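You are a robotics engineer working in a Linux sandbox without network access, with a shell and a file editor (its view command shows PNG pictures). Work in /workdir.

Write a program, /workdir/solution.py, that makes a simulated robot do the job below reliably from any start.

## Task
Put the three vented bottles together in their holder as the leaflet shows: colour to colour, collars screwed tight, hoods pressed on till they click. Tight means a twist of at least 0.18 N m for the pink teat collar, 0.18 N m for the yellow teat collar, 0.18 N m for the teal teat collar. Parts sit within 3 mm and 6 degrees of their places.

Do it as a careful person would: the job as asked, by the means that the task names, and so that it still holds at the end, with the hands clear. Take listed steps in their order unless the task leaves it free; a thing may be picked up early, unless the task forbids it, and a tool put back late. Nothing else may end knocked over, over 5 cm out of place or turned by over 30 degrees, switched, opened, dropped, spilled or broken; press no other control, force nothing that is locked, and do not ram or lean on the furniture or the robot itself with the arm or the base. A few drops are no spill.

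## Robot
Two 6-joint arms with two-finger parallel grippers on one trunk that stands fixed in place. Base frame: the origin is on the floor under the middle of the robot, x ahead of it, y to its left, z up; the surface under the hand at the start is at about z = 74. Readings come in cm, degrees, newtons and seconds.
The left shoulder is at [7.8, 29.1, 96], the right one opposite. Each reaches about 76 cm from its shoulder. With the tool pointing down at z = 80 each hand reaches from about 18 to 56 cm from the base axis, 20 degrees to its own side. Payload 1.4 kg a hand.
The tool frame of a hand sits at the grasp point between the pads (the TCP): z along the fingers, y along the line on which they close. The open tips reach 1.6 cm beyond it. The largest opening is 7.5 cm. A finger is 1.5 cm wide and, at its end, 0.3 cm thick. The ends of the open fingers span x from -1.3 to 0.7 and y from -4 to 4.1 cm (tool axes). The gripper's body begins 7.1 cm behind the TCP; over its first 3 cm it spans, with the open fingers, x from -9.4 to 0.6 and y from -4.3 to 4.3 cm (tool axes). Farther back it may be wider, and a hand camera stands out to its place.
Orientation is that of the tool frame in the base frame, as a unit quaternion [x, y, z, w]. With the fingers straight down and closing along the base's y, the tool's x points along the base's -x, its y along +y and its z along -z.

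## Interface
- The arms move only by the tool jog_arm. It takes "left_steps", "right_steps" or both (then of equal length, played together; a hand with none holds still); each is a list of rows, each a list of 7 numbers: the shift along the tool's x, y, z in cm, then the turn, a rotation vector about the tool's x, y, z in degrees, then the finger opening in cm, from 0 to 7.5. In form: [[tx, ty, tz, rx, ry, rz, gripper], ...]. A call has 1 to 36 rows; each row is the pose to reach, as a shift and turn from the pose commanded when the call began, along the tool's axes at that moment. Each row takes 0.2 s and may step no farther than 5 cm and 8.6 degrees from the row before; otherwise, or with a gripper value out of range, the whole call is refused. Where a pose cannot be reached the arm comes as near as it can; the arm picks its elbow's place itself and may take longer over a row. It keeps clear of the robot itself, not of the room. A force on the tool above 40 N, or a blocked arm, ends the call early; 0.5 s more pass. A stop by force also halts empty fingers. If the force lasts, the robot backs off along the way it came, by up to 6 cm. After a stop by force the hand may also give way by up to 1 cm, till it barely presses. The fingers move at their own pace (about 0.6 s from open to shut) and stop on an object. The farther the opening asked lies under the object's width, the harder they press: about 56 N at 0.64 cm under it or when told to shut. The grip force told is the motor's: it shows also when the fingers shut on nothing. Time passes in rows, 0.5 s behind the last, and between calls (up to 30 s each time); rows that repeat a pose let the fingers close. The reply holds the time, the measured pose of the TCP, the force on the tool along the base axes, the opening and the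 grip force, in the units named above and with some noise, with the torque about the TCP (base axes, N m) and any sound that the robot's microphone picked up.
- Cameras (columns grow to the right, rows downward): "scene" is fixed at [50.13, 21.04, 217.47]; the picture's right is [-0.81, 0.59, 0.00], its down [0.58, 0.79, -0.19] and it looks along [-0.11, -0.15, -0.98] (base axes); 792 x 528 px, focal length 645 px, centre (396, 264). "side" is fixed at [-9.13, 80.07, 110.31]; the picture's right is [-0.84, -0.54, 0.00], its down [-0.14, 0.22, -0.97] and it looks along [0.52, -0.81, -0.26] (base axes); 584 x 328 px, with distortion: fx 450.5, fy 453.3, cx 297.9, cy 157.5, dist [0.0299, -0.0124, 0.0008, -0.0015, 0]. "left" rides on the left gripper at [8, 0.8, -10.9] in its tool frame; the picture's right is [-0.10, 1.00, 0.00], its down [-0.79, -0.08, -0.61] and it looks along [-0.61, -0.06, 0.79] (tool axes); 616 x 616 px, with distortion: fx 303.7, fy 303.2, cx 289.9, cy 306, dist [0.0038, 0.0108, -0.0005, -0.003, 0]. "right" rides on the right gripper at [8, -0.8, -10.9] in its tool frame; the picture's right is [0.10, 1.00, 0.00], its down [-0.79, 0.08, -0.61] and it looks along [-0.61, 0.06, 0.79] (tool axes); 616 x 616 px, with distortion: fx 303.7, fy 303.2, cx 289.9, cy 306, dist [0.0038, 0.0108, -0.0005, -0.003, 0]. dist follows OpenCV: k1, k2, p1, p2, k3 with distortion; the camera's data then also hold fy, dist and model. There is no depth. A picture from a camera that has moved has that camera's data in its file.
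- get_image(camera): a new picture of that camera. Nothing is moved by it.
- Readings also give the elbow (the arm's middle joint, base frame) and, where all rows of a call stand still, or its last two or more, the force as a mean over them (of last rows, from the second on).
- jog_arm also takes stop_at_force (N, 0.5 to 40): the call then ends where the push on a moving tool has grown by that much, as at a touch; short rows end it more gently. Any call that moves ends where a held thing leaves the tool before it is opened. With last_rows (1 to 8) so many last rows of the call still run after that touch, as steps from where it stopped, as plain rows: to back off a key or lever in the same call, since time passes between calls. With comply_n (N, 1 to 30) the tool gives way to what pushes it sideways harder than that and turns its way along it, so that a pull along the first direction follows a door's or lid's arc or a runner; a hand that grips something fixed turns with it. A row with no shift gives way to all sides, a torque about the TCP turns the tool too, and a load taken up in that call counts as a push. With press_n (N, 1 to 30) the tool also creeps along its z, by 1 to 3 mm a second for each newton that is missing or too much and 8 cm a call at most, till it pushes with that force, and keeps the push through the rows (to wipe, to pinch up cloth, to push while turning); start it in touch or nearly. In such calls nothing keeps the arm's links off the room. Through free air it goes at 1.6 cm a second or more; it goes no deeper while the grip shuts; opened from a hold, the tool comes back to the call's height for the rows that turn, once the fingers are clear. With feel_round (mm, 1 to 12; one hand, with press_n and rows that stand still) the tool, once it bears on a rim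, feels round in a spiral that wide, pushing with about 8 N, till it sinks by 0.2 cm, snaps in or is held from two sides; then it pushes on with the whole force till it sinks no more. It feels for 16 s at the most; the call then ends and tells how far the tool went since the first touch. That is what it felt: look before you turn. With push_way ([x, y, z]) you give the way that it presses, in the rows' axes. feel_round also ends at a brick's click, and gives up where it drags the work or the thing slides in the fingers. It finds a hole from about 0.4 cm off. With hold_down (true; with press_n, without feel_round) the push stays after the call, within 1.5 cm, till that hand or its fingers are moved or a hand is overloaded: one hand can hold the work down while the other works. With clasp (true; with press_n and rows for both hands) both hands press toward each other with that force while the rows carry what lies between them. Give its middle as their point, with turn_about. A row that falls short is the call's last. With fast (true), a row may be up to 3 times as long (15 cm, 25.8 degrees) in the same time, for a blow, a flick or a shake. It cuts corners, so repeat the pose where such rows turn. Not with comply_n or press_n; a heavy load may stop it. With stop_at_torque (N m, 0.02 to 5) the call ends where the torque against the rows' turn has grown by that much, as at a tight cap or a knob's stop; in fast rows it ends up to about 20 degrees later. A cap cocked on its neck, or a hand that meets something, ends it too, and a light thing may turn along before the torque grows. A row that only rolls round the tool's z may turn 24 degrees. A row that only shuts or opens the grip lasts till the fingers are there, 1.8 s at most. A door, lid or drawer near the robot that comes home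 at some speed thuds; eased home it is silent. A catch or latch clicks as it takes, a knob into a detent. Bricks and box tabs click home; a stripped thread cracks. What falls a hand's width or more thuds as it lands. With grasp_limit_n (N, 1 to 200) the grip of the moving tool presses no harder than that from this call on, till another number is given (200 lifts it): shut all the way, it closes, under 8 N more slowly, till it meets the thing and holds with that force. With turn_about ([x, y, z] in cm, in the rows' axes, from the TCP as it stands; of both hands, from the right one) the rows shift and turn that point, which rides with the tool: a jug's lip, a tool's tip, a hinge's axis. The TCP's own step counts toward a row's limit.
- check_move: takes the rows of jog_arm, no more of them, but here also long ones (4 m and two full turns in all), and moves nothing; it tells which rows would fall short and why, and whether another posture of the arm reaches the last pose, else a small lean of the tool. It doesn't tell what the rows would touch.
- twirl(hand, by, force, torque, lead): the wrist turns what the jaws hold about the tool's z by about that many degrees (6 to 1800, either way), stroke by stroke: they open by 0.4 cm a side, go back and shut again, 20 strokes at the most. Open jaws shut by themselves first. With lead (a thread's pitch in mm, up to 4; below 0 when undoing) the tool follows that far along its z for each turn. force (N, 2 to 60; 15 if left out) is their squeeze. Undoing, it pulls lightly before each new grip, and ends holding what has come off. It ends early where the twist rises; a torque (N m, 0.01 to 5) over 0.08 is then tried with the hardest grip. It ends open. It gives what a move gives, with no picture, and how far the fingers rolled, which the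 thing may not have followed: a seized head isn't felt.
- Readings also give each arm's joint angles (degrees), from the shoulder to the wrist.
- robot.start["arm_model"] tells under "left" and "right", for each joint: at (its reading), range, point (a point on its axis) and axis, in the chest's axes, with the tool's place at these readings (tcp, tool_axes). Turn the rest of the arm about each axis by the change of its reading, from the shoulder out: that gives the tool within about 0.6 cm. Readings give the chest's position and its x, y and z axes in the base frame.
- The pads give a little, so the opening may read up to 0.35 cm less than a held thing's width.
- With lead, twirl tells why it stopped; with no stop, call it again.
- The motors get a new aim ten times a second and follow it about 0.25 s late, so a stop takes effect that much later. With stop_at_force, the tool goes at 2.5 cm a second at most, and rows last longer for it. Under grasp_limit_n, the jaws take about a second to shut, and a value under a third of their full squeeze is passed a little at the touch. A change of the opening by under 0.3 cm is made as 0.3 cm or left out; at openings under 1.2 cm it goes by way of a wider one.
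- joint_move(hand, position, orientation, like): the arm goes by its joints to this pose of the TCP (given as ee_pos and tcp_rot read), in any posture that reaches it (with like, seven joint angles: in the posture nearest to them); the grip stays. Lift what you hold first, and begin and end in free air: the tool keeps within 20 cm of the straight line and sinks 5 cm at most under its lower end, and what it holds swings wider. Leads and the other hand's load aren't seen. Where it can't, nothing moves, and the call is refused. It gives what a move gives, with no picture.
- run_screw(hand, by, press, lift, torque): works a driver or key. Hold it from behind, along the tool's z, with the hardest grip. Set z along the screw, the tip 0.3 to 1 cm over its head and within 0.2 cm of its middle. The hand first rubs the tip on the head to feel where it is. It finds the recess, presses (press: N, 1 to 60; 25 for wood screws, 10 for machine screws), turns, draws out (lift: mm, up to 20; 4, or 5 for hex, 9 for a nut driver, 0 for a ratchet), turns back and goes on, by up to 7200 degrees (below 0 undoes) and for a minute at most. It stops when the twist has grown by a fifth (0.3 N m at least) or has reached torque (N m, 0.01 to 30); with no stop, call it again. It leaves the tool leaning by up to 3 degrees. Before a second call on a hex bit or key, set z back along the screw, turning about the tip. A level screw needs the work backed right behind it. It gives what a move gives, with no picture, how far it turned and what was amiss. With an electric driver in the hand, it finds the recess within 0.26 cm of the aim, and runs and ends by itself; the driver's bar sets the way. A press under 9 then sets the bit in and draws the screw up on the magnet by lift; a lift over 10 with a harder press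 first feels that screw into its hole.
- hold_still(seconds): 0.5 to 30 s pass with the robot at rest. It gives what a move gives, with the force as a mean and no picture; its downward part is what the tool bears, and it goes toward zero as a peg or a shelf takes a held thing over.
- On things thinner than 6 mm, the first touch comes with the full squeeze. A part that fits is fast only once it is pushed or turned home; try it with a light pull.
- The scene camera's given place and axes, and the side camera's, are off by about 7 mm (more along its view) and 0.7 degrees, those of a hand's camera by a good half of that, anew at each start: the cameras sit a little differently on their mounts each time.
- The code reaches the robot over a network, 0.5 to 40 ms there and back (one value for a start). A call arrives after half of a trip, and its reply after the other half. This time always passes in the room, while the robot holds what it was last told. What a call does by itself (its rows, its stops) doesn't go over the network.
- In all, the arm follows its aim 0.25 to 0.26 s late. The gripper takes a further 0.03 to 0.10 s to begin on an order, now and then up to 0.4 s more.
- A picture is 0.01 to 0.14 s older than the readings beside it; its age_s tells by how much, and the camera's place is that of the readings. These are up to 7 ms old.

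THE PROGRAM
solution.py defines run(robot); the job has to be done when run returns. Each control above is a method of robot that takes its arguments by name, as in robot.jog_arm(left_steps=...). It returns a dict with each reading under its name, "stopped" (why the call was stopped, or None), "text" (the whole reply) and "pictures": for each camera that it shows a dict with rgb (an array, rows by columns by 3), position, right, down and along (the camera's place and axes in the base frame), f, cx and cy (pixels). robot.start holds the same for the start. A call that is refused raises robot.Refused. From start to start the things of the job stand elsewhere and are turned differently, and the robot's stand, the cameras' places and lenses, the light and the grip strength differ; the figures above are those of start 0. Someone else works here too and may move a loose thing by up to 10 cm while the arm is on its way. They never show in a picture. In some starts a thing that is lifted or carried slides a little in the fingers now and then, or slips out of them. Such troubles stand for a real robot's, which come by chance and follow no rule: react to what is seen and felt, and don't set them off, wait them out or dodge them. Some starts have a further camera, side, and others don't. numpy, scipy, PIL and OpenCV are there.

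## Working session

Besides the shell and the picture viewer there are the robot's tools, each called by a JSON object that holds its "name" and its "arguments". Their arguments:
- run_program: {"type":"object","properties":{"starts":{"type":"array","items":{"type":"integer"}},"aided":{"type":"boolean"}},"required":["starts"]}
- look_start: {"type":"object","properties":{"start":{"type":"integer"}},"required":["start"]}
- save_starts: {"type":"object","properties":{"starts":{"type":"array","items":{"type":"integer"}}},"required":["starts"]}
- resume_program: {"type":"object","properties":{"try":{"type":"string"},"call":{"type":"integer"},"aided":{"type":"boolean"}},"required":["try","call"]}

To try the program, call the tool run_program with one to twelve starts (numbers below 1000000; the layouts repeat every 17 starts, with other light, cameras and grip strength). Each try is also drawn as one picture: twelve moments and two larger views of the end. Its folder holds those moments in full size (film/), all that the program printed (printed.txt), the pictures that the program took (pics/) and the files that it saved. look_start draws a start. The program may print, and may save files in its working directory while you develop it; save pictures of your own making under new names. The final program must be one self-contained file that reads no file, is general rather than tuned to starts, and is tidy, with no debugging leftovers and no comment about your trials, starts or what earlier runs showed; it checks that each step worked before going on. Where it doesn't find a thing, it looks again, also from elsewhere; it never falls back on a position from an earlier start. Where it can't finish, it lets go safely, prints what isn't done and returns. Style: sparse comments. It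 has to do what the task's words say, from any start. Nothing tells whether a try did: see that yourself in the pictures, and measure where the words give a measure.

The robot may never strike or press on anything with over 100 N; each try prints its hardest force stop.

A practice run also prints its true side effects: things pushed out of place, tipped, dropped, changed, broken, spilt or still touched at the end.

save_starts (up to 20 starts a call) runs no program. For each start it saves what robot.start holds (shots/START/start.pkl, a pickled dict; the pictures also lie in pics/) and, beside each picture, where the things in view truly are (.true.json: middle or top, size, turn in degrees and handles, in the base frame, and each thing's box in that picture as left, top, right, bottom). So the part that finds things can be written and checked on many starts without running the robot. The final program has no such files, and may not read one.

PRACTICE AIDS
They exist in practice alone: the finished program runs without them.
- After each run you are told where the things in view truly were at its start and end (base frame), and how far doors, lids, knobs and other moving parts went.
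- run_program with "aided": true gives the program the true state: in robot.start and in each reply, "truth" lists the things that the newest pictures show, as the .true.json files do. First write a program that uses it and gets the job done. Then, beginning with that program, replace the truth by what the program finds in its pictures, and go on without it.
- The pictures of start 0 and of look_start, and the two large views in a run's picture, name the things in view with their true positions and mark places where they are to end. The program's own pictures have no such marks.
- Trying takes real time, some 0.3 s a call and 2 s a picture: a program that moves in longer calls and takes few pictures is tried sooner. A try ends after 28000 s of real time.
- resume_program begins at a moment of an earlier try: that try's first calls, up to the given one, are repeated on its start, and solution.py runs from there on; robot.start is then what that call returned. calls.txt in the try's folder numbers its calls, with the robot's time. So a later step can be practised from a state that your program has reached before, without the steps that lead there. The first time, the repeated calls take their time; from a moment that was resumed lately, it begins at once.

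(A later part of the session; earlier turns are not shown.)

```bash
cd /workdir/dev; cat p4_arm.py p5_rig.py p6_parts.py
```

```text
# ---------------------------------------------------------------- the arms

JOINTS = [0, 1, 3, 4, 5, 6]
PIVOT = np.array([40.0, 0.0, 80.0])
# Joint zeros, shift and turn of the arm's foot, sag of the three lifting joints, camera mount.
ERROR_SPREAD = np.array([2, 2.5, 2.5, 5, 3, 3] + [2.5, 2.5, 1.5, 1.5, 1.5, 2.5] + [0.6] * 3 + [0.06] * 3 + [0.15] * 3)
STIFFNESS = np.array([80, 80, 80, 10, 10, 10.0])
FINGER_BACK = np.array([[0.6, 0.32], [0, 0.42], [-0.6, 0.52], [-1.2, 0.61], [-2, 0.9], [-5, 2.11]])


def finger_outline(width):
    """Outer front edge and inner rear edge of each finger, in the tool frame."""
    outline = []
    for side in (-1, 1):
        def outer(z):
            return np.stack([0.62 - 0.016 * z, side * (width / 2 + np.interp(-z, -FINGER_BACK[:, 0], FINGER_BACK[:, 1])), z], 1)

        def inner(z):
            return np.stack([np.interp(-z, [-0.3, 0.5, 3.5], [-1.41, -2.18, -4.71]), side * (width / 2 - 0.056 - 0.05 * z), z], 1)

        for edge, z, out in ((outer, np.linspace(0.5, -4.9, 28), side), (inner, np.linspace(0.2, -3.4, 20), -side)):
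            outline.append((edge(z), edge(z - 0.05) - edge(z + 0.05), np.tile([0, out, 0], (len(z), 1)), "finger"))
    return outline


class Arm:
    """Kinematics of one arm, as its motors tell them and as they truly are."""

    def __init__(self, name, start):
        model, chest = start["arm_model"][name], np.array(start["chest position"])
        self.name = name
        self.side = 1 if name == "left" else -1
        self.zero = np.array(model["at"], float)[JOINTS]
        self.limits = np.array(model["range"], float)[JOINTS]
        self.points = np.array(model["point"], float)[JOINTS] + chest
        self.directions = unit(np.array(model["axis"], float)[JOINTS])
        self.tip = np.array(model["tcp"]) + chest
        self.tip_axes = Rotation.from_matrix(np.array(model["tool_axes"]).T).as_matrix()
        self.error = np.zeros(len(ERROR_SPREAD))
        self.width = OPEN
        self.held = self.hold = None
        self.parked = self.adrift = False
        self.update(start)
        self.aim = self.goal = self.joints
        self.drag, self.sag, self.trim = np.zeros((3, 6))
        self.friction = np.array([0.22, 0.78, 0.58, 0.43, 0.45, 0.44])
        view = View(start["pictures"][name])
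        position, axes = self.chain(self.joints)[:2]
        self.mount = axes.T @ (view.position - position), axes.T @ view.axes
        self.given_mount = self.mount

    def update(self, reply):
        self.read = (np.array(reply[self.name + "_ee_pos"], float),
                     Rotation.from_quat(reply[self.name + "_tcp_rot"]).as_matrix())
        angles = np.array(reply[self.name + "_joint angles"], float)[JOINTS]
        position, _, points, directions = self.chain(angles)
        slopes = np.radians(np.cross(directions, position - points).T)
        self.joints = angles + slopes.T @ np.linalg.solve(slopes @ slopes.T + 0.04 * np.eye(3), self.read[0] - position)
        self.opening = float(reply[self.name + "_width"])
        self.squeeze = float(reply[self.name + "_grasp_force"])
        self.force = np.array(reply[self.name + "_ft_force"], float)
        self.torque = np.array(reply[self.name + "_wrist_torque"], float)
        if self.held:
            position, axes = self.tool()
            self.held.foot, self.held.axis = position + axes @ self.hold[0], axes @ self.hold[1]

    def learn(self, steps):
        """Adapts the friction and sag of the joints to where a free move, ending in these steps, came to rest."""
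        lag = np.clip(self.goal - self.joints, -1, 1) * (steps * self.drag > 1.5) * (np.abs(self.drag) > 0.99)
        self.friction = np.clip(self.friction + 0.12 * lag * self.drag, 0.1, 2.5)
        self.sag = self.sag + 0.08 * lag

    def take(self, part, foot, axis):
        """Notes that this part, now at this pose, rides with the tool."""
        position, axes = self.tool()
        self.held, self.hold = part, (axes.T @ (foot - position), axes.T @ axis)
        part.foot, part.axis = foot, axis

    def carrying(self, foot, heading):
        """The tool pose that stands the held part upright on this point."""
        axes = attitude(heading, 25)
        axes = upright(axes @ self.hold[1]).T @ axes
        return foot - axes @ self.hold[0], axes

    def chain(self, joints):
        axes, shift, points, directions = np.eye(3), np.zeros(3), [], []
        for point, direction, angle in zip(self.points, self.directions, joints - self.zero):
            points.append(axes @ point + shift)
            directions.append(axes @ direction)
            axes = axes @ rot(direction * angle)
            shift = points[-1] - axes @ point
        return axes @ self.tip + shift, axes @ self.tip_axes, np.array(points), np.array(directions)

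    def true_chain(self, joints, error=None):
        error = self.error if error is None else error
        upper, fore, hand = np.radians(np.cumsum(joints[1:4]))
        loads = np.array([np.sin(upper) + np.sin(fore), np.sin(fore), np.sin(hand)])
        position, axes, points, directions = self.chain(joints + error[:6] + np.r_[0, error[12:15] * loads, 0, 0])
        turn = rot(error[9:12])
        shift = PIVOT - turn @ PIVOT + error[6:9]
        return turn @ position + shift, turn @ axes, points @ turn.T + shift, directions @ turn.T

    def give(self, joints, push):
        """How far the joints yield, in degrees, when the fingertips push with this force."""
        position, axes, points, directions = self.true_chain(joints)
        return np.degrees(np.cross(directions, position + axes[:, 2] - points) @ push / 100 / STIFFNESS)

    def tool(self, joints=None, error=None):
        return self.true_chain(self.joints if joints is None else joints, error)[:2]

    def camera(self, joints=None, error=None):
        error = self.error if error is None else error
        position, axes = self.tool(joints, error)
        return position + axes @ (self.mount[0] + error[15:18]), axes @ rot(error[18:21]) @ self.mount[1]

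    def mark(self, view):
        """Gives a picture of this hand its true pose, and masks what the gripper hides."""
        half, shapes = self.opening / 2, [[[0.8, -6.5, -6.3], [0.8, 6.5, -6.3], [0.8, 6.5, -11], [0.8, -6.5, -11]]]
        for side in (-1, 1):
            tip = [[0.65, -0.1, 1.7], [-0.7, -0.1, 1.7], [0.65, 0.35, 1.7], [-1.5, -0.1, 0.3]]
            for shape in (tip + [[-2.5, -0.1, -1.2], [0.7, 0.65, -1.2]],
                          [[0.7, 0.65, -1.2], [-1.5, -0.1, 0.3], [-7, -0.1, -6.3], [0.75, -0.1, -7],
                           [0.75, 2.45, -7], [0.7, 2.45, -5.6]]):
                shapes.append((np.array(shape) + [0, half, 0]) * [1, side, 1])
        for shape in shapes:
            pixels = view.project(np.array(shape), *self.mount)
            cv2.fillConvexPoly(view.hidden, cv2.convexHull(np.round(pixels).astype(np.int32)), 1)
        view.hidden = cv2.dilate(view.hidden, np.ones((5, 5)))
        view.position, view.axes = self.camera()

    def azimuth(self, position):
        return bearing(position - self.points[0])

    def distance(self, position):
        return np.linalg.norm((position - self.points[0])[:2])

    def solve(self, position, axes, guess=None, margin=3.0):
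        """Joint readings at which the tool truly has this pose, or None."""
        if guess is None:
            azimuth = self.azimuth(position)
            guess = [-self.side * azimuth, 25, 90, 65 - tilt_of(-axes[:, 2]), 90,
                     self.side * wrap(heading_of(axes) - azimuth)]
        joints = np.array(guess, float)
        for _ in range(30):
            at, facing, points, directions = self.true_chain(joints)
            miss = np.r_[position - at, 20 * cv2.Rodrigues(axes @ facing.T)[0].ravel()]
            if np.abs(miss).max() < 0.003:
                free = min((joints - self.limits[:, 0]).min(), (self.limits[:, 1] - joints).min())
                return joints if free > margin and joints[2] > 25 else None
            slopes = np.vstack([np.cross(directions, at - points).T, 20 * directions.T])
            step = np.degrees(np.linalg.solve(slopes.T @ slopes + 0.3 * np.eye(6), slopes.T @ miss))
            joints += step * min(1, 25 / np.abs(step).max())
            joints[2] = max(joints[2], 15)
        return None

    def fit_mount(self, views):
        """Finds how the camera sits on the hand from the open fingers in its pictures."""
        blend = View({"rgb": np.mean([view.rgb for view in views], 0), "position": self.given_mount[0],
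                      **dict(zip(("right", "down", "along"), self.given_mount[1].T)),
                      "f": views[0].focal[0], "fy": views[0].focal[1], "dist": views[0].dist,
                      "cx": views[0].centre[0], "cy": views[0].centre[1]})
        level = np.log(cv2.GaussianBlur(2.5 * blend.rgb.max(2) - 1.5 * blend.rgb.min(2), (0, 0), 0.7) + 20)
        blend.maps["finger"] = -level
        outline = finger_outline(OPEN)
        points, outward = (np.concatenate([part[k] for part in outline]) for k in (0, 2))
        rise = cv2.Sobel(cv2.GaussianBlur(level, (0, 0), 2), -1, 1, 0)
        shifts = np.stack(np.meshgrid(*[np.arange(-1.3, 1.31, 0.13)] * 3), -1).reshape(-1, 3)
        scores = (blend.sample(rise, blend.project(points[None] - shifts[:, None])) * outward[:, 1]).sum(1)

        def pose(x):
            return blend.position + x[:3], rot(x[3:]) @ blend.axes

        x, _, matched, _ = fit_outline(blend, lambda x: outline, lambda x, p: blend.project(p, *pose(x)),
                                       np.r_[shifts[scores.argmax()], 0, 0, 0], [0.5] * 3 + [0.25] * 3, (5, 3, 2, 2))
        if matched < 0.5:
            raise Trouble(f"the {self.name} camera does not show its fingers clearly")
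        self.mount = pose(x)

    def fit_error(self, sights, middle):
        """Fits the arm's errors to camera poses measured on the holder; returns each sight's misfit."""
        play = np.diag([0.06] * 3 + [0.12] * 3) ** 2
        scales = [np.linalg.inv(np.linalg.cholesky(4 * cover + play)) for *_, cover in sights]

        def misfit(scaled):
            rows = []
            for (joints, position, axes, _), scale in zip(sights, scales):
                at, facing = self.camera(joints, scaled * ERROR_SPREAD)
                turn = axes @ facing.T
                rows.append(scale @ np.r_[position - middle - turn @ (at - middle), rotvec(turn)])
            return np.r_[np.ravel(rows), scaled]

        result = least_squares(misfit, self.error / ERROR_SPREAD, max_nfev=8)
        self.error = result.x * ERROR_SPREAD
        return np.linalg.norm(result.fun[:-len(ERROR_SPREAD)].reshape(-1, 6), axis=1)


# ---------------------------------------------------------------- moving and looking

class Rig:
    def __init__(self, robot):
        self.robot = robot
        self.left, self.right = Arm("left", robot.start), Arm("right", robot.start)
        self.arms = (self.left, self.right)
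        self.holder = None
        self.heard = ""

    def call(self, tool, **arguments):
        reply = getattr(self.robot, tool)(**arguments)
        for arm in self.arms:
            arm.update(reply)
        self.heard += " ".join(line for line in reply["text"].splitlines() if "heard" in line)
        return reply

    def rows(self, arm, aims):
        origin, facing = arm.chain(arm.aim)[:2]
        poses = [arm.chain(aim)[:2] for aim in aims]
        return [[*map(float, facing.T @ (at - origin)), *map(float, rotvec(facing.T @ axes)), float(arm.width)]
                for at, axes in poses]

    def play(self, arm, goals, pushes=0.0):
        """Moves through joint angles, leading each joint by its friction and by what it yields to a push."""
        aims, last = [], arm.aim
        arm.parked = False
        for goal, push in zip(goals, np.broadcast_to(pushes, len(goals))):
            arm.drag, arm.goal = np.clip(arm.drag + (goal - arm.goal) / 0.25, -1, 1), goal
            aim = goal + arm.drag * arm.friction + arm.sag + arm.trim + arm.give(goal, -push * UP)
            (p0, r0), (p1, r1) = arm.chain(last)[:2], arm.chain(aim)[:2]
            count = int(max(np.linalg.norm(p1 - p0) / 4.8, np.linalg.norm(rotvec(r0.T @ r1)) / 8.3)) + 1
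            aims += [last + (aim - last) * k / count for k in range(1, count + 1)]
            last = aim
        for first in range(0, len(aims), 36):
            chunk = aims[first:first + 36]
            reply = self.call("jog_arm", **{arm.name + "_steps": self.rows(arm, chunk)})
            arm.aim = chunk[-1]
            if reply["stopped"] or "out of reach" in reply["text"]:
                arm.aim = arm.goal = arm.joints
                arm.adrift = True
                raise Trouble(f"the {arm.name} hand stopped short: {reply['stopped'] or 'out of reach'}")
        if arm.held and arm.opening < arm.held.kind.width / 2:
            raise Trouble(f"the {arm.held} has slipped out")

    def settle(self, arm, position, axes, tolerance=0.1):
        """Comes down on a pose, and again until friction lets the tool rest close to it."""
        goal, high = arm.solve(position, axes, margin=0.5), arm.solve(position + 0.3 * UP, axes, margin=0.5)
        if goal is None or high is None:
            raise Trouble(f"the {arm.name} hand cannot reach {np.round(position)}")
        back = np.where(goal - high < -0.03, -1, 1) * np.clip(5 * np.abs(goal - high), 0.8, 4)
        for _ in range(5):
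            self.play(arm, [goal - back * share for share in (1, 1, 0.6, 0.25, 0, 0)])
            note('      settle', arm.tool()[0] - position, arm.trim)  #D
            if np.linalg.norm((arm.tool()[0] - position) * [1, 1, 0.4]) < tolerance:
                break
            arm.trim = arm.trim + 0.6 * np.clip(goal - arm.joints, -1, 1)

    def resync(self, arm, position, axes):
        """Goes to a nearby pose in free air by a call that needs no knowledge of the present command."""
        goal = arm.solve(position, axes, arm.joints, margin=0.5)
        at, facing = arm.chain(goal)[:2]
        self.call("joint_move", hand=arm.name, position=at.tolist(), like=np.insert(goal, 2, 0).tolist(),
                  orientation=Rotation.from_matrix(facing).as_quat().tolist())
        arm.aim = arm.goal = goal
        arm.drag, arm.adrift = np.zeros(6), False

    def route(self, arm, start, position, axes, step=3.5, turn=6.5):
        """Joint angles along a way that swings round the shoulder from these joint angles to a pose."""
        goal = arm.solve(position, axes, margin=0.5)
        if goal is None:
            raise Trouble(f"the {arm.name} hand cannot reach {np.round(position)}")
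        ends, tilts = [], []
        for at, facing in (arm.tool(start), (position, axes)):
            azimuth = arm.azimuth(at)
            heading = azimuth + wrap(heading_of(facing) - azimuth)
            ends.append(np.array([azimuth, arm.distance(at), at[2], heading]))
            tilts.append(rot([0, 0, -heading]) @ facing)
        change, tilt = ends[1] - ends[0], rotvec(tilts[1] @ tilts[0].T)
< truncated lines 277-323 >
..., offset, lean, angle):
        """A tool pose at this height from which the camera sees the target at this angle beyond the tool's z."""
        heading = arm.azimuth(target) + offset
        axes = attitude(heading, lean)
        lens = axes @ arm.mount[0]
        back = (height + lens[2] - target[2]) * np.tan(np.radians(lean + angle))
        position = np.r_[target[:2] - back * rot([0, 0, heading])[:2, 0] - lens[:2], height]
        return position, axes

    def calibrate(self, arm):
        """Learns the arm's errors from views of the holder in varied postures."""
        middle = on_holder(self.holder, [0, 0, 0])
        shots = []
        for height, offset, lean, angle in ((97, 0, 12, 22), (93, 0, 30, 10), (92, 45, 22, 15), (92, 75, 8, 18),
                                            (90, 0, 12, 20), (92, -75, 8, 18), (92, -45, 22, 15), (90, 0, 42, 12),
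                                            (96, 0, 22, 22)):
            for extra in (0, 6, 12):
                position, axes = self.viewpoint(arm, middle, height, offset, lean + extra, angle)
                if arm.solve(position, axes, margin=7) is not None:
                    self.move(arm, position, axes)
                    shots.append((self.look(arm), arm.joints))
                    break
        arm.fit_mount([view for view, _ in shots])
        sights, misfits = [], []
        for view, joints in shots + shots:
            view.position, view.axes = arm.camera(joints)
            seen = camera_from_holder(view, self.holder, 3 if sights else 11)
            if seen:
                sights = [sight for sight in sights if sight[0] is not joints] + [(joints, *seen)]
                misfits = arm.fit_error(sights, middle)
        note(arm.name, 'calibration', len(shots), misfits, arm.error, arm.mount[0] - arm.given_mount[0])  #D
        return len(misfits) >= 5 and np.median(misfits) < 4 and misfits.max() < 10



# ---------------------------------------------------------------- the parts

class Kind(NamedTuple):
    profile: list  # (radius, height, paint from here on); "own" stands for the part's own colour
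    rest: float  # height of its foot where it waits
    seat: float  # height of its foot once it is set in place
    rim: float  # height of what its foot has to pass over on the way there
    pinch: float  # where it is gripped, above its foot
    opening: float
    squeeze: float
    width: float  # what the jaws read on it
    squash: float  # how much narrower the jaws make it


BOTTLE = Kind([(0, 0, "pale"), (2.18, 0, "pale"), (2.4, 0.3, "pale"), (2.42, 5.6, "own"), (2.42, 7.8, "pale"),
               (2.39, 8.05, "pale"), (1.77, 8.8, "pale"), (1.77, 10.38, "pale"), (0, 10.38, "pale")],
              TABLE, TABLE + 1.1, HOLDER_TOP, 6.4, OPEN, 25, 4.6, 0.97)
VENT = Kind([(0, 0, "own"), (0.36, 0, "own"), (0.36, 6.0, "own"), (1.2, 7.6, "own"), (1.2, 8.48, "own"),
             (1.71, 8.48, "own"), (1.71, 8.67, "own"), (0.9, 8.67, "own"), (0.9, 10.04, "own"), (0, 10.04, "own")],
            TABLE + 1.2, TABLE + 3.0, TABLE + 11.5, 9.55, 3.6, 18, 1.66, 1)
COLLAR = Kind([(0, 0, "own"), (2.24, 0, "own"), (2.24, 1.35, "own"), (1.93, 1.45, "own"), (1.92, 2.0, "own"),
               (1.44, 2.0, "pale"), (1.49, 2.53, "pale"), (1.34, 3.08, "pale"), (0.86, 3.78, "pale"),
               (0.53, 4.22, "pale"), (0.59, 4.74, "pale"), (0.35, 5.15, "pale"), (0, 5.15, "pale")],
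              TABLE, TABLE + 10.85, TABLE + 13.1, 1.0, 7.0, 30, 4.35, 0.985)
HOOD = Kind([(0, 0, "own"), (2.24, 0, "own"), (2.18, 2.43, "own"), (1.8, 4.2, "own"), (1.33, 4.6, "own"),
             (0, 4.6, "own")],
            TABLE, TABLE + 11.7, TABLE + 15.5, 1.6, 7.0, 25, 4.25, 0.96)
KINDS = {"bottle": BOTTLE, "vent": VENT, "collar": COLLAR, "hood": HOOD}
STAND_TOP = TABLE + 9.7


class Part:
    def __init__(self, name, colour):
        self.name, self.colour = name, colour
        self.paint = "blue" if name == "vent" else colour
        self.profile = self.kind.profile
        self.foot, self.axis = None, UP
        self.placed = self.fast = False
        self.turned = self.sunk = 0.0

    def __str__(self):
        return f"vent for the {self.colour} bottle" if self.kind is VENT else f"{self.colour} {self.name}"

    @property
    def kind(self):
        return KINDS[self.name]

    @property
    def radius(self):
        return max(corner[0] for corner in self.profile)

    @property
    def height(self):
        return self.profile[-1][1]

    def point(self, height):
        return self.foot + height * self.axis

    def at(self, foot, axis=UP):
        other = copy.copy(self)
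        other.foot, other.axis = np.array(foot, float), axis
        return other

    def topped(self, top):
        """This part and another one that sits on it, as one turned body."""
        lift, shown = (top.foot - self.foot) @ self.axis, top.profile[5 if top.kind is VENT else 1:]
        added = [(radius, height + lift, top.paint if paint == "own" and top.kind is VENT else paint)
                 for radius, height, paint in shown]
        kept = [corner for corner in self.profile if corner[1] < added[0][1] - 0.03]
        whole = copy.copy(self)
        whole.profile = kept + [(kept[-1][0], added[0][1], kept[-1][2])] + added
        return whole


def contour(profile, colour, eye, gap=0.15):
    """The edges that a turned part shows to an eye, in the part's frame, in the form fit_outline takes."""
    shape = np.array([corner[:2] for corner in profile], float)
    paints = [colour if corner[2] == "own" else corner[2] for corner in profile]
    steps = np.diff(shape, axis=0)
    normals = unit(steps[:, ::-1] * [1, -1])
    distance, towards = np.hypot(*eye[:2]) + 1e-6, np.arctan2(eye[1], eye[0])
    lift = normals[:, 0] * shape[:-1, 0] + normals[:, 1] * (shape[:-1, 1] - eye[2])
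    spans = np.arccos(np.clip(lift / np.maximum(normals[:, 0] * distance, 1e-9), -1, 1))
    edges = []

    def add(radius, height, angles, tangent, normal, paint):
        radial = circle(1, 0, towards + angles)
        around = circle(1, 0, towards + angles + np.pi / 2)
        points = radial * np.reshape(radius, (-1, 1)) + np.reshape(height, (-1, 1)) * UP
        along = around if tangent is None else radial * tangent[0] + UP * tangent[1]
        edges.append((points, along, radial * normal[0] + UP * normal[1], paint))

    def arc(k, first, last, normal, paint):
        count = int((last - first) * shape[k, 0] / gap)
        if count:
            angles = first + (last - first) * (np.arange(count) + 0.5) / count
            add(*shape[k], np.r_[angles, -angles], None, normal, paint)

    for k, (step, normal, span) in enumerate(zip(steps, normals, spans)):
        count = int(np.linalg.norm(step) / gap)
        if 0 < span < np.pi and count:
            run = np.tile(shape[k] + (np.arange(count)[:, None] + 0.5) / count * step, (2, 1))
            add(*run.T, np.repeat([span, -span], count), step, normal, paints[k])
        if k:
            if steps[k - 1, 0] * step[1] - steps[k - 1, 1] * step[0] > 0:
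                paint = paints[k] if span > spans[k - 1] else paints[k - 1]
                arc(k, *sorted(spans[k - 1:k + 1]), normal + normals[k - 1], paint)
            if paints[k] != paints[k - 1]:
                paint, outward = (paints[k], -steps[k - 1]) if paints[k - 1] == "pale" else (paints[k - 1], step)
                arc(k, 0, min(spans[k - 1:k + 1]), outward, paint)
    outline = []
    for paint in sorted(set(paints)):
        group = [edge[:3] for edge in edges if edge[3] == paint]
        if group:
            points, tangents, outward = map(np.concatenate, zip(*group))
            rays = points[:, None] + unit(eye - points)[:, None] * np.arange(0.2, 7, 0.2)[:, None]
            inside = np.hypot(rays[..., 0], rays[..., 1]) < np.interp(rays[..., 2], shape[:, 1], shape[:, 0]) - 0.04
            clear = ~inside.any(1)
            if clear.any():
                outline.append((points[clear], tangents[clear], outward[clear], paint))
    return outline


def slices(view, part, lowest=0.0):
    """The part as convex patches of the picture, the farthest first, each with its paint."""
    angles, axes = np.radians(np.arange(0, 360, 20)), upright(part.axis)
    profile = part.profile
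    rings = view.project(np.array([circle(radius, height, angles) for radius, height, _ in profile]) @ axes.T + part.foot)
    patches = [(cv2.convexHull(np.round(8 * rings[k:k + 2]).astype(np.int32).reshape(-1, 2)), profile[k][2])
               for k in range(len(profile) - 1)
               if profile[k + 1][1] > profile[k][1] and part.point(profile[k + 1][1])[2] > lowest]
    return patches if (view.position - part.point(part.height / 2)) @ part.axis > 0 else patches[::-1]


def painted(view, part, lowest=0.0):
    """Rows and columns of the pixels in which the part shows its own colour."""
    patches = slices(view, part, lowest) or slices(view, part)
    corners = np.concatenate([patch for patch, _ in patches]).reshape(-1, 2) // 8
    low, high = np.clip(corners.min(0), 0, view.size - 1), np.clip(corners.max(0) + 2, 1, view.size)
    canvas = np.zeros(np.maximum(high - low, 1)[::-1], np.uint8)
    for patch, paint in patches:
        cv2.fillConvexPoly(canvas, patch - 8 * low.astype(np.int32), int(paint == "own"), shift=3)
    rows, columns = np.nonzero(canvas)
    clear = view.hidden[rows + low[1], columns + low[0]] == 0
    return rows[clear] + low[1], columns[clear] + low[0]


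def behind(view, parts):
    """The same picture, with all that these parts hide masked out."""
    view = copy.copy(view)
    mask = np.zeros_like(view.hidden)
    for part in parts:
        if (part.point(part.height / 2) - view.position) @ view.axes[:, 2] > 6:
            for patch, _ in slices(view, part):
                cv2.fillConvexPoly(mask, patch, 1, shift=3)
    view.hidden = np.maximum(view.hidden, cv2.dilate(mask, np.ones((5, 5))))
    return view


def fit_part(view, part, spread, doubt, frame=np.eye(3), lowest=0.0, pivot=None):
    """Refines a part's pose by shifts along the frame's axes and turns about its first two.

    Edges below the lowest height are left out. Returns the moved part and how well it matches, from 0 to 1.
    """
    pivot = part.point(part.kind.pinch) if pivot is None else pivot
    facing = upright(part.axis)

    def pose(x):
        turn = rot(frame[:, :2] @ x[3:])
        return pivot + frame @ x[:3] + turn @ (part.foot - pivot), turn @ facing

    def outline(x):
        foot, axes = pose(x)
        edges = contour(part.profile, part.paint, axes.T @ (view.position - foot))
        keeps = [edge[0] @ axes[2] + foot[2] > lowest for edge in edges]
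        return [(*(array[keep] for array in edge[:3]), edge[3]) for edge, keep in zip(edges, keeps) if keep.any()]

    def place(x, points):
        foot, axes = pose(x)
        return view.project(points @ axes.T + foot)

    x, _, matched, shown = fit_outline(view, outline, place, np.zeros(5), spread, reaches_for(view, pivot, doubt))
    foot, axes = pose(x)
    moved = part.at(foot, axes[:, 2])
    patch = view.maps[part.paint][painted(view, moved, lowest)]
    filled = patch.mean() if len(patch) > 10 else 0.0
    return moved, matched * min(1, shown / 0.35) * min(1, filled / 0.6)


def blobs(view, paint):
    """Patches of one colour, as the rows and columns of their pixels."""
    mask = ((view.maps[paint] > 0.5) & (view.hidden == 0)).astype(np.uint8)
    count, labels, stats, _ = cv2.connectedComponentsWithStats(cv2.morphologyEx(mask, cv2.MORPH_CLOSE, np.ones((3, 3))))
    return [np.nonzero(labels == k) for k in range(1, count) if stats[k, cv2.CC_STAT_AREA] >= 25]


def overlap(first, second):
    common = len(np.intersect1d(first[0] * 4096 + first[1], second[0] * 4096 + second[1], assume_unique=True))
    return common / (len(first[0]) + len(second[0]) - common)


def cover(view, part, blob, lowest):
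    """Slides a part sideways until its colour covers a blob; returns it and how far the two overlap."""
    def spot(pixels):
        return view.ground(np.array([pixels[1].mean(), pixels[0].mean()]), part.point(part.kind.pinch)[2])

    target = spot(blob)
    if target is None or not (10 < target[0] < 78 and abs(target[1]) < 62):
        return part, 0.0
    part = part.at(target - part.axis * part.kind.pinch, part.axis)
    for _ in range(3):
        pixels = painted(view, part, lowest)
        at = spot(pixels) if 0.25 < len(pixels[0]) / len(blob[0]) < 5 else None
        if at is None:
            return part, 0.0
        part = part.at(part.foot + target - at, part.axis)
    return part, overlap(painted(view, part, lowest), blob)


def reaches_for(view, point, doubt):
    """How far to look for edges, in pixels, in each round of a fit that starts this many cm off."""
    scale = view.focal[0] / np.linalg.norm(point - view.position)
    return np.maximum(doubt * scale * np.array([1, 0.7, 0.4, 0.2, 0, 0]), 2)


def explain(view, part, blob):
    """The part, waiting upright where it best accounts for a blob, and the quality of that match."""
    lowest = STAND_TOP + 0.05 if part.kind is VENT else 0.0
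    guess, share = cover(view, part.at([0, 0, part.kind.rest]), blob, lowest)
    if share < 0.2:
        return guess, 0.0
    fitted, quality = fit_part(view, guess, [2, 2, 0.1, 0.5, 0.5], 0.9, lowest=lowest)
    return fitted, quality * min(1, overlap(painted(view, fitted, lowest), blob) / 0.75)


# ---------------------------------------------------------------- keeping clear

def hand_balls(arm, width, laden):
    """The hand and what it holds as balls (x, y, z, radius) in the tool frame."""
    balls = [[x, side * (width / 2 + out), z, radius] for side in (-1, 1) for z, xs, out, radius in (
        (1.0, [0], 0.15, 0.5), (-0.5, [0, -1.5], 0.2, 0.6), (-2, [0, -1.5, -2.8], 0.35, 0.7),
        (-3.6, [-0.2, -2, -4], 0.7, 0.9), (-5.8, [-0.6, -3, -5.5, -8], 1.1, 1.3)) for x in xs]
    balls += [[x, y, -8, 1.5] for x in (-0.8, -4.4, -8) for y in (-3, 0, 3)]
    balls += [[-4.4, 0, z, 3.3] for z in (-11, -14, -17)] + [[-4.4, 0, -21, 5]]
    balls += [[8.6, 0.8 * arm.side, -11.7, 2], [5.5, 0, -12.5, 1.3], [2.5, 0, -13, 1.3]]
    if laden and arm.held:
        foot, axis = arm.hold
        size = min(arm.held.radius, arm.held.height / 2)
        balls += [[*(foot + height * axis), size] for height in np.linspace(size - 0.5, arm.held.height - size, 4)]
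    return np.array(balls)


def pinching(point, axes):
    """The tool pose that has this point between the ends of the pads."""
    return point - axes[:, 2], axes


def box_gap(points, middle, half):
    return np.linalg.norm(np.maximum(np.abs(points - middle) - half, 0), axis=-1)


def cylinder_gap(points, foot, axis, radius, height):
    along = (points - foot) @ axis
    radial = np.linalg.norm(points - foot - along[..., None] * axis, axis=-1)
    return np.hypot(np.maximum(radial - radius, 0), np.maximum(np.abs(along - height / 2) - height / 2, 0))
```

```bash
cd /workdir/dev; sed -n 76,130p p5_rig.py
```

```text
            azimuth = arm.azimuth(at)
            heading = azimuth + wrap(heading_of(facing) - azimuth)
            ends.append(np.array([azimuth, arm.distance(at), at[2], heading]))
            tilts.append(rot([0, 0, -heading]) @ facing)
        change, tilt = ends[1] - ends[0], rotvec(tilts[1] @ tilts[0].T)
        length = np.linalg.norm([np.radians(change[0]) * max(ends[0][1], ends[1][1]), *change[1:3]])
        count = int(1.25 * max(length / step, np.hypot(change[3], np.linalg.norm(tilt)) / turn)) + 1
        path, joints = [], start
        for k in range(1, count):
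            share = k / count - 0.25 * np.sin(2 * np.pi * k / count) / (2 * np.pi)
            azimuth, radius, height, heading = ends[0] + share * change
            at = np.r_[arm.points[0][:2] + radius * rot([0, 0, azimuth])[:2, 0], height]
            found = arm.solve(at, rot([0, 0, heading]) @ rot(share * tilt) @ tilts[0], joints, margin=0.5)
            joints = joints + (goal - joints) / (count - k + 1) if found is None else found
            path.append(joints)
        return path + [goal]

    def follow(self, arm, path):
        """A long move through free air."""
        steps = path[-1] - ([arm.goal] + path)[-min(4, len(path) + 1)]
        arm.trim = np.zeros(6)
        self.play(arm, path + path[-1:])
        arm.learn(steps)

    def move(self, arm, position, axes):
        self.follow(arm, self.route(arm, arm.goal, np.asarray(position, float), axes))

    def creep(self, arm, position, axes, step=1.0, push=0.0):
        """A short, slow move that may end in a downward push."""
        path = self.route(arm, arm.goal, position, axes, step, 3 * step)
        self.play(arm, path + path[-1:] * 2, [0] * len(path) + [push] * 2)

    def rise(self, arm, height, step=1.5):
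        """Goes straight up, as far as the arm can."""
        position, axes = arm.tool(arm.goal)
        for lift in np.arange(height, 0, -0.5):
            if arm.solve(position + lift * UP, axes, arm.goal, margin=0.5) is not None:
                return self.creep(arm, position + lift * UP, axes, step)

    def grip(self, arm, width, force=200):
        arm.width = width
        self.call("jog_arm", **{arm.name + "_steps": [[0, 0, 0, 0, 0, 0, float(width)]] * 2}, grasp_limit_n=force)

    def look(self, arm):
        view = View(self.robot.get_image(camera=arm.name)["pictures"][arm.name])
        arm.mark(view)
        return view

    def overview(self):
        return View(self.robot.get_image(camera="scene")["pictures"]["scene"])

    def viewpoint(self, arm, target, height, offset, lean, angle):
        """A tool pose at this height from which the camera sees the target at this angle beyond the tool's z."""
        heading = arm.azimuth(target) + offset
        axes = attitude(heading, lean)
```

```bash
cd /workdir/dev; cat p7_scene.py
```

```text
class Scene(Rig):
    """Knows where things are, and finds free ways between them."""

    def __init__(self, robot):
        super().__init__(robot)
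        self.parts = {(name, colour): Part(name, colour) for name in KINDS for colour in COLOURS}
        self.stand = []

    def call(self, tool, **arguments):
        reply = super().call(tool, **arguments)
        self.align()
        return reply

    def other(self, arm):
        return self.right if arm is self.left else self.left

    def hole(self, colour):
        return on_holder(self.holder, [HOLE_AT[colour], 0, 0])[:2]

    def stack(self, colour):
        return [part for part in self.parts.values() if part.colour == colour and part.placed]

    def whole(self, colour):
        """A bottle with all that has been put on it."""
        whole = self.parts["bottle", colour]
        for part in self.stack(colour):
            whole = whole if part.kind is BOTTLE else whole.topped(part)
        return whole

    def known(self):
        return [part for part in self.parts.values() if part.foot is not None]

    def loose(self):
        return [part for part in self.parts.values() if not part.placed and all(part is not arm.held for arm in self.arms)]

    def align(self):
        """What sits on a bottle goes with it."""
        for part in self.parts.values():
            bottle = self.parts["bottle", part.colour]
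            if part.placed and part is not bottle and bottle.foot is not None:
                part.foot, part.axis = bottle.point(part.kind.seat - BOTTLE.seat - part.sunk), bottle.axis

    # -------- free ways

    def room(self, arm, poses, width, ignore=(), laden=False):
        """The smallest gap round the hand in each of these poses."""
        balls = hand_balls(arm, width, laden)
        points = np.array([at + balls[:, :3] @ axes.T for at, axes in poses])
        gaps = [points[..., 2] - TABLE + 2 * (balls[:, 3] < 0.8), box_gap(points, [0, 0, 60], [15, 50, 29.5])]
        gaps += [cylinder_gap(points, side.points[0] - 10 * UP, UP, 7, 20) for side in self.arms]
        gaps += [cylinder_gap(points, np.r_[slot, TABLE], UP, 5.3, STAND_TOP - TABLE) + 2 * (balls[:, 3] < 0.8)
                 for slot in self.stand]
        if self.holder is not None:
            gaps.append(box_gap((points - on_holder(self.holder, [0, 0, -2])) @ rot([0, 0, self.holder[2]]), 0, [12, 4, 2]))
        carried = [arm.held] + (self.stack(arm.held.colour) if arm.held and arm.held.kind is BOTTLE else [])
        gaps += [cylinder_gap(points, part.foot, part.axis, part.radius, part.height)
                 for part in self.known() if part not in ignore and part not in carried]
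        return (np.min(gaps, 0) - balls[:, 3]).min(1)

    def stance(self, arm, pose_at, lift, width, ignore, shun=None):
        """The cost and heading of the best way to bring the hand to pose_at(heading) from this far above.

        Headings near the shunned bearing cost more. The cost is infinite if there is no way.
        """
        offsets = np.arange(-100, 101, 10)
        headings = arm.azimuth(pose_at(0)[0]) + offsets
        poses = [pose_at(heading) for heading in headings]
        room = self.room(arm, poses, width, ignore)
        costs = (offsets / 50) ** 2 + 3 * np.maximum(2.2 - room, 0) ** 2
        if shun is not None:
            costs += 1.5 * np.exp(-(np.sin(np.radians(headings - shun)) / 0.45) ** 2)
        best = np.inf, None
        for k in np.argsort(costs):
            low = arm.solve(*poses[k]) if room[k] > 0.4 and costs[k] < best[0] else None
            high = None if low is None else arm.solve(poses[k][0] + lift * UP, poses[k][1], low)
            if high is not None:
                best = min(best, (costs[k] + (max(56 - high[2], 0) / 11) ** 2, headings[k]))
        return best

    def travel(self, arm, position, axes):
        """Goes to a pose, rising on the way as far as needed to pass over everything."""
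        if not self.other(arm).parked and not self.other(arm).held:
            self.park(self.other(arm))
        self.cross(arm, np.asarray(position, float), axes)

    def cross(self, arm, position, axes):
        def above(at, facing, height):
            inward = np.r_[unit((arm.points[0] - at)[:2]), 0]
            vias = (np.r_[at[:2], height] + pull * inward for pull in range(0, 16, 2))
            return next(((via, facing) for via in vias if arm.solve(via, facing, margin=1) is not None), (at, facing))

        ends, options = (arm.tool(arm.goal), (position, axes)), []
        for height in np.arange(max(ends[0][0][2], position[2]), 112, 2):
            path = [arm.goal]
            for at, facing in (above(*ends[0], height), above(*ends[1], height), ends[1]):
                if np.abs(at - arm.tool(path[-1])[0]).max() + np.abs(facing - arm.tool(path[-1])[1]).max() > 0.02:
                    path += path[1:][-1:] + self.route(arm, path[-1], at, facing)
            poses = [arm.tool(joints) for joints in path]
            room, points = self.room(arm, poses, arm.width, laden=True), np.array([at for at, _ in poses])
            need = np.min([room[k] - 0.1 + 0.3 * np.linalg.norm(points - points[k], axis=1) for k in (0, -1)], 0)
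            options.append((np.maximum(np.minimum(need, 1.8) - room, 0).sum(), height, path))
            if options[-1][0] == 0:
                break
        note('      cross', arm.name, position, [(round(o[0], 1), round(o[1])) for o in options][-3:])  #D
        self.follow(arm, min(options)[2])

    def park(self, arm):
        self.cross(arm, np.array([28.0, arm.side * 40, 101]), attitude(arm.side * 20, 5))
        arm.parked = True

    # -------- finding things

    def set_holder(self, holder):
        for colour in COLOURS:
            bottle = self.parts["bottle", colour]
            if bottle.placed:
                bottle.foot, bottle.axis = np.r_[on_holder(holder, [HOLE_AT[colour], 0, 0])[:2], BOTTLE.seat], UP
        self.holder = holder
        self.align()

    def prepare(self):
        """Finds the holder and calibrates both arms on it."""
        for arm in self.arms:
            self.park(arm)
        for _ in range(4):
            self.holder = find_holder(self.overview())
            if self.holder is None:
                for arm in self.arms:
                    self.move(arm, [22, arm.side * 48, 104], attitude(arm.side * 45, 5))
                continue
            good = True
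            for arm in self.arms:
                good = self.calibrate(arm) and good
                self.park(arm)
            if good:
                return
        raise Trouble("the holder is not seen clearly")

    def clear_view(self, view, subject):
        """The picture with the parts in front of this one masked out."""
        def distance(part):
            return np.linalg.norm(part.point(part.height / 2) - view.position)

        own = self.stack(subject.colour) if subject.kind is BOTTLE else []
        return behind(view, [part for part in self.known() if distance(part) < distance(subject) and part not in own
                             and (part.name, part.colour) != (subject.name, subject.colour)])

    def sightings(self, view):
        """What each coloured patch of a picture is most likely to be, among the parts that are still loose."""
        loose = self.loose()
        view = behind(view, [part for part in self.known() if part not in loose])
        corners = view.project(on_holder(self.holder, list(itertools.product((-12.3, 12.3), (-4.3, 4.3), (0, -3.7)))))
        cv2.fillConvexPoly(view.hidden, cv2.convexHull(np.round(corners).astype(np.int32)), 1)
        found = []
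        for paint in {part.paint for part in loose}:
            kinds = {part.name: part for part in loose if part.paint == paint}.values()
            for blob in blobs(view, paint):
                seen, quality = max((explain(view, part, blob) for part in kinds), key=lambda match: match[1])
                if quality > 0.35 and unit(view.position - seen.foot)[2] > 0.5:
                    found.append((seen, quality, quality / np.linalg.norm(view.position - seen.foot) ** 2))
        return found

    def survey(self, wanted, places):
        """Looks at these places in turn until the wanted parts have each been seen from two sides."""
        found = self.sightings(self.overview())
        for arm, spot, offset in places:
            poses = [self.viewpoint(arm, np.r_[spot, TABLE + 5], 103, offset, lean, 16) for lean in range(8, 45, 6)]
            poses = [pose for pose in poses if arm.solve(*pose, margin=5) is not None and pose[0][0] > 25]
            if poses:
                self.travel(arm, *poses[0])
                found += self.sightings(self.look(arm))
                self.assign(found)
                if all(part.foot is not None for part in wanted):
                    return True
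        return False

    def assign(self, found):
        """Gives each loose part the place at which most sightings of its like agree."""
        taken = []
        for part in self.loose():
            alike = [match for match in found if (match[0].name, match[0].paint) == (part.name, part.paint)
                     and all(np.linalg.norm(match[0].foot - foot) > 3 for foot in taken)]
            groups = [[match for match in alike if np.linalg.norm(match[0].foot - seen.foot) < 2] for seen, *_ in alike]
            best = max(groups, key=lambda group: sum(match[1] for match in group), default=[])
            if sum(match[1] for match in best) > 1.05:
                part.foot = np.average([match[0].foot for match in best], 0, [match[2] for match in best])
                part.foot[2], part.axis = part.kind.rest, UP
                taken.append(part.foot)
                if part.kind is VENT and all(np.linalg.norm(part.foot[:2] - slot) > 1.5 for slot in self.stand):
                    self.stand.append(part.foot[:2])
            elif part.kind is VENT and any(part.foot is not None and np.linalg.norm(part.foot - foot) < 3 for foot in taken):
                part.foot = None
            note('      at', part, part.foot, [round(m[1], 2) for m in best], off(part))  #D

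    def places(self, side):
        arm = self.left if side > 0 else self.right
        return [(arm, [x, side * y], side * offset) for x, y, offset in (
            (34, 28, 0), (50, 27, -15), (36, 22, -50), (52, 34, 25), (32, 38, 45), (44, 12, -20), (30, 12, -30))]

    def search(self, part, near=None):
        """Looks for a part round the place where it was, then all over the table."""
        part.foot = None
        side = 1 if near is None or near[1] > 0 else -1
        places = self.places(side) + self.places(-side)
        if near is not None:
            places = [(places[0][0], near[:2], offset) for offset in (0, 40, -40)] + places
        if not self.survey([part], places):
            raise Trouble(f"the {part} is nowhere to be seen")

    def see_holder(self, view):
        """Measures the holder anew in a hand's picture, if that shows enough of it."""
        holder, quality = fit_holder(behind(view, self.known()), self.holder, (14, 9, 5, 3, 2), 0.2)
        note('      holder', holder - self.holder, quality)  #D
        if quality > 0.5:
            self.set_holder(holder)
        return quality > 0.5

    def see_seat(self, view, colour):
        """The middle of the place where the next part of this colour goes, as this picture shows it."""
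        found, bottle = self.see_holder(view), self.parts["bottle", colour]
        if bottle.placed:
            whole = self.whole(colour)
            top = whole.point(whole.height - 1.5)
            seen, quality = fit_part(self.clear_view(view, whole), whole, [0.3, 0.3, 0.1, 0.5, 0.5], 0.5,
                                     lowest=HOLDER_TOP + 0.3, pivot=top)
            note('      seat', bottle, seen.foot - whole.foot, seen.axis, quality, off(bottle.at(seen.foot, seen.axis)))  #D
            found = quality > 0.45
            if found:
                bottle.foot = np.r_[seen.point(whole.height - 1.5)[:2], BOTTLE.seat]
                self.align()
        if not found:
            raise Trouble(f"the {colour} place is not where it was")
        return bottle.foot[:2] if bottle.placed else self.hole(colour)

    def see_held(self, arm, view):
        """Measures how the held part sits between the fingers."""
        part, (position, axes) = arm.held, arm.tool()
        if part.kind is BOTTLE and self.parts["collar", part.colour].placed:
            shape = self.whole(part.colour)
        else:
            shape = copy.copy(part)
            shape.profile = [(radius * part.kind.squash, *rest) for radius, *rest in part.profile]
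        pivot, across = position + axes[:, 2], axes[:, 1]
        frame = np.stack([unit(np.cross(across, part.axis)), across, part.axis], 1)
        fits, swings = [], 6 if shape.height > 6 else 0.1
        for drop, swing in ((0, 0), (0.7, 0), (1.4, 0), (0, 10), (0, -10), (0, 22), (0, -22)):
            if swing and max(quality for _, quality in fits) > 0.5:
                break
            turn = rot(swing * across)
            guess = shape.at(pivot + turn @ (part.foot - pivot) - drop * UP, turn @ part.axis)
            fits.append(fit_part(view, guess, [0.3, 0.12, 0.5, 0.5, 6 if swing else swings], 0.5, frame, pivot=pivot))
            if fits[-1][1] > 0.65:
                break
        seen, quality = max(fits, key=lambda fit: fit[1])
        note('      held', part, seen.foot - part.foot, seen.axis - part.axis, [round(f[1], 2) for f in fits], off(part.at(seen.foot, seen.axis)))  #D
        if quality < 0.35:
            raise Trouble(f"the {part} is not seen in the hand")
        arm.take(part, seen.foot, seen.axis)
```

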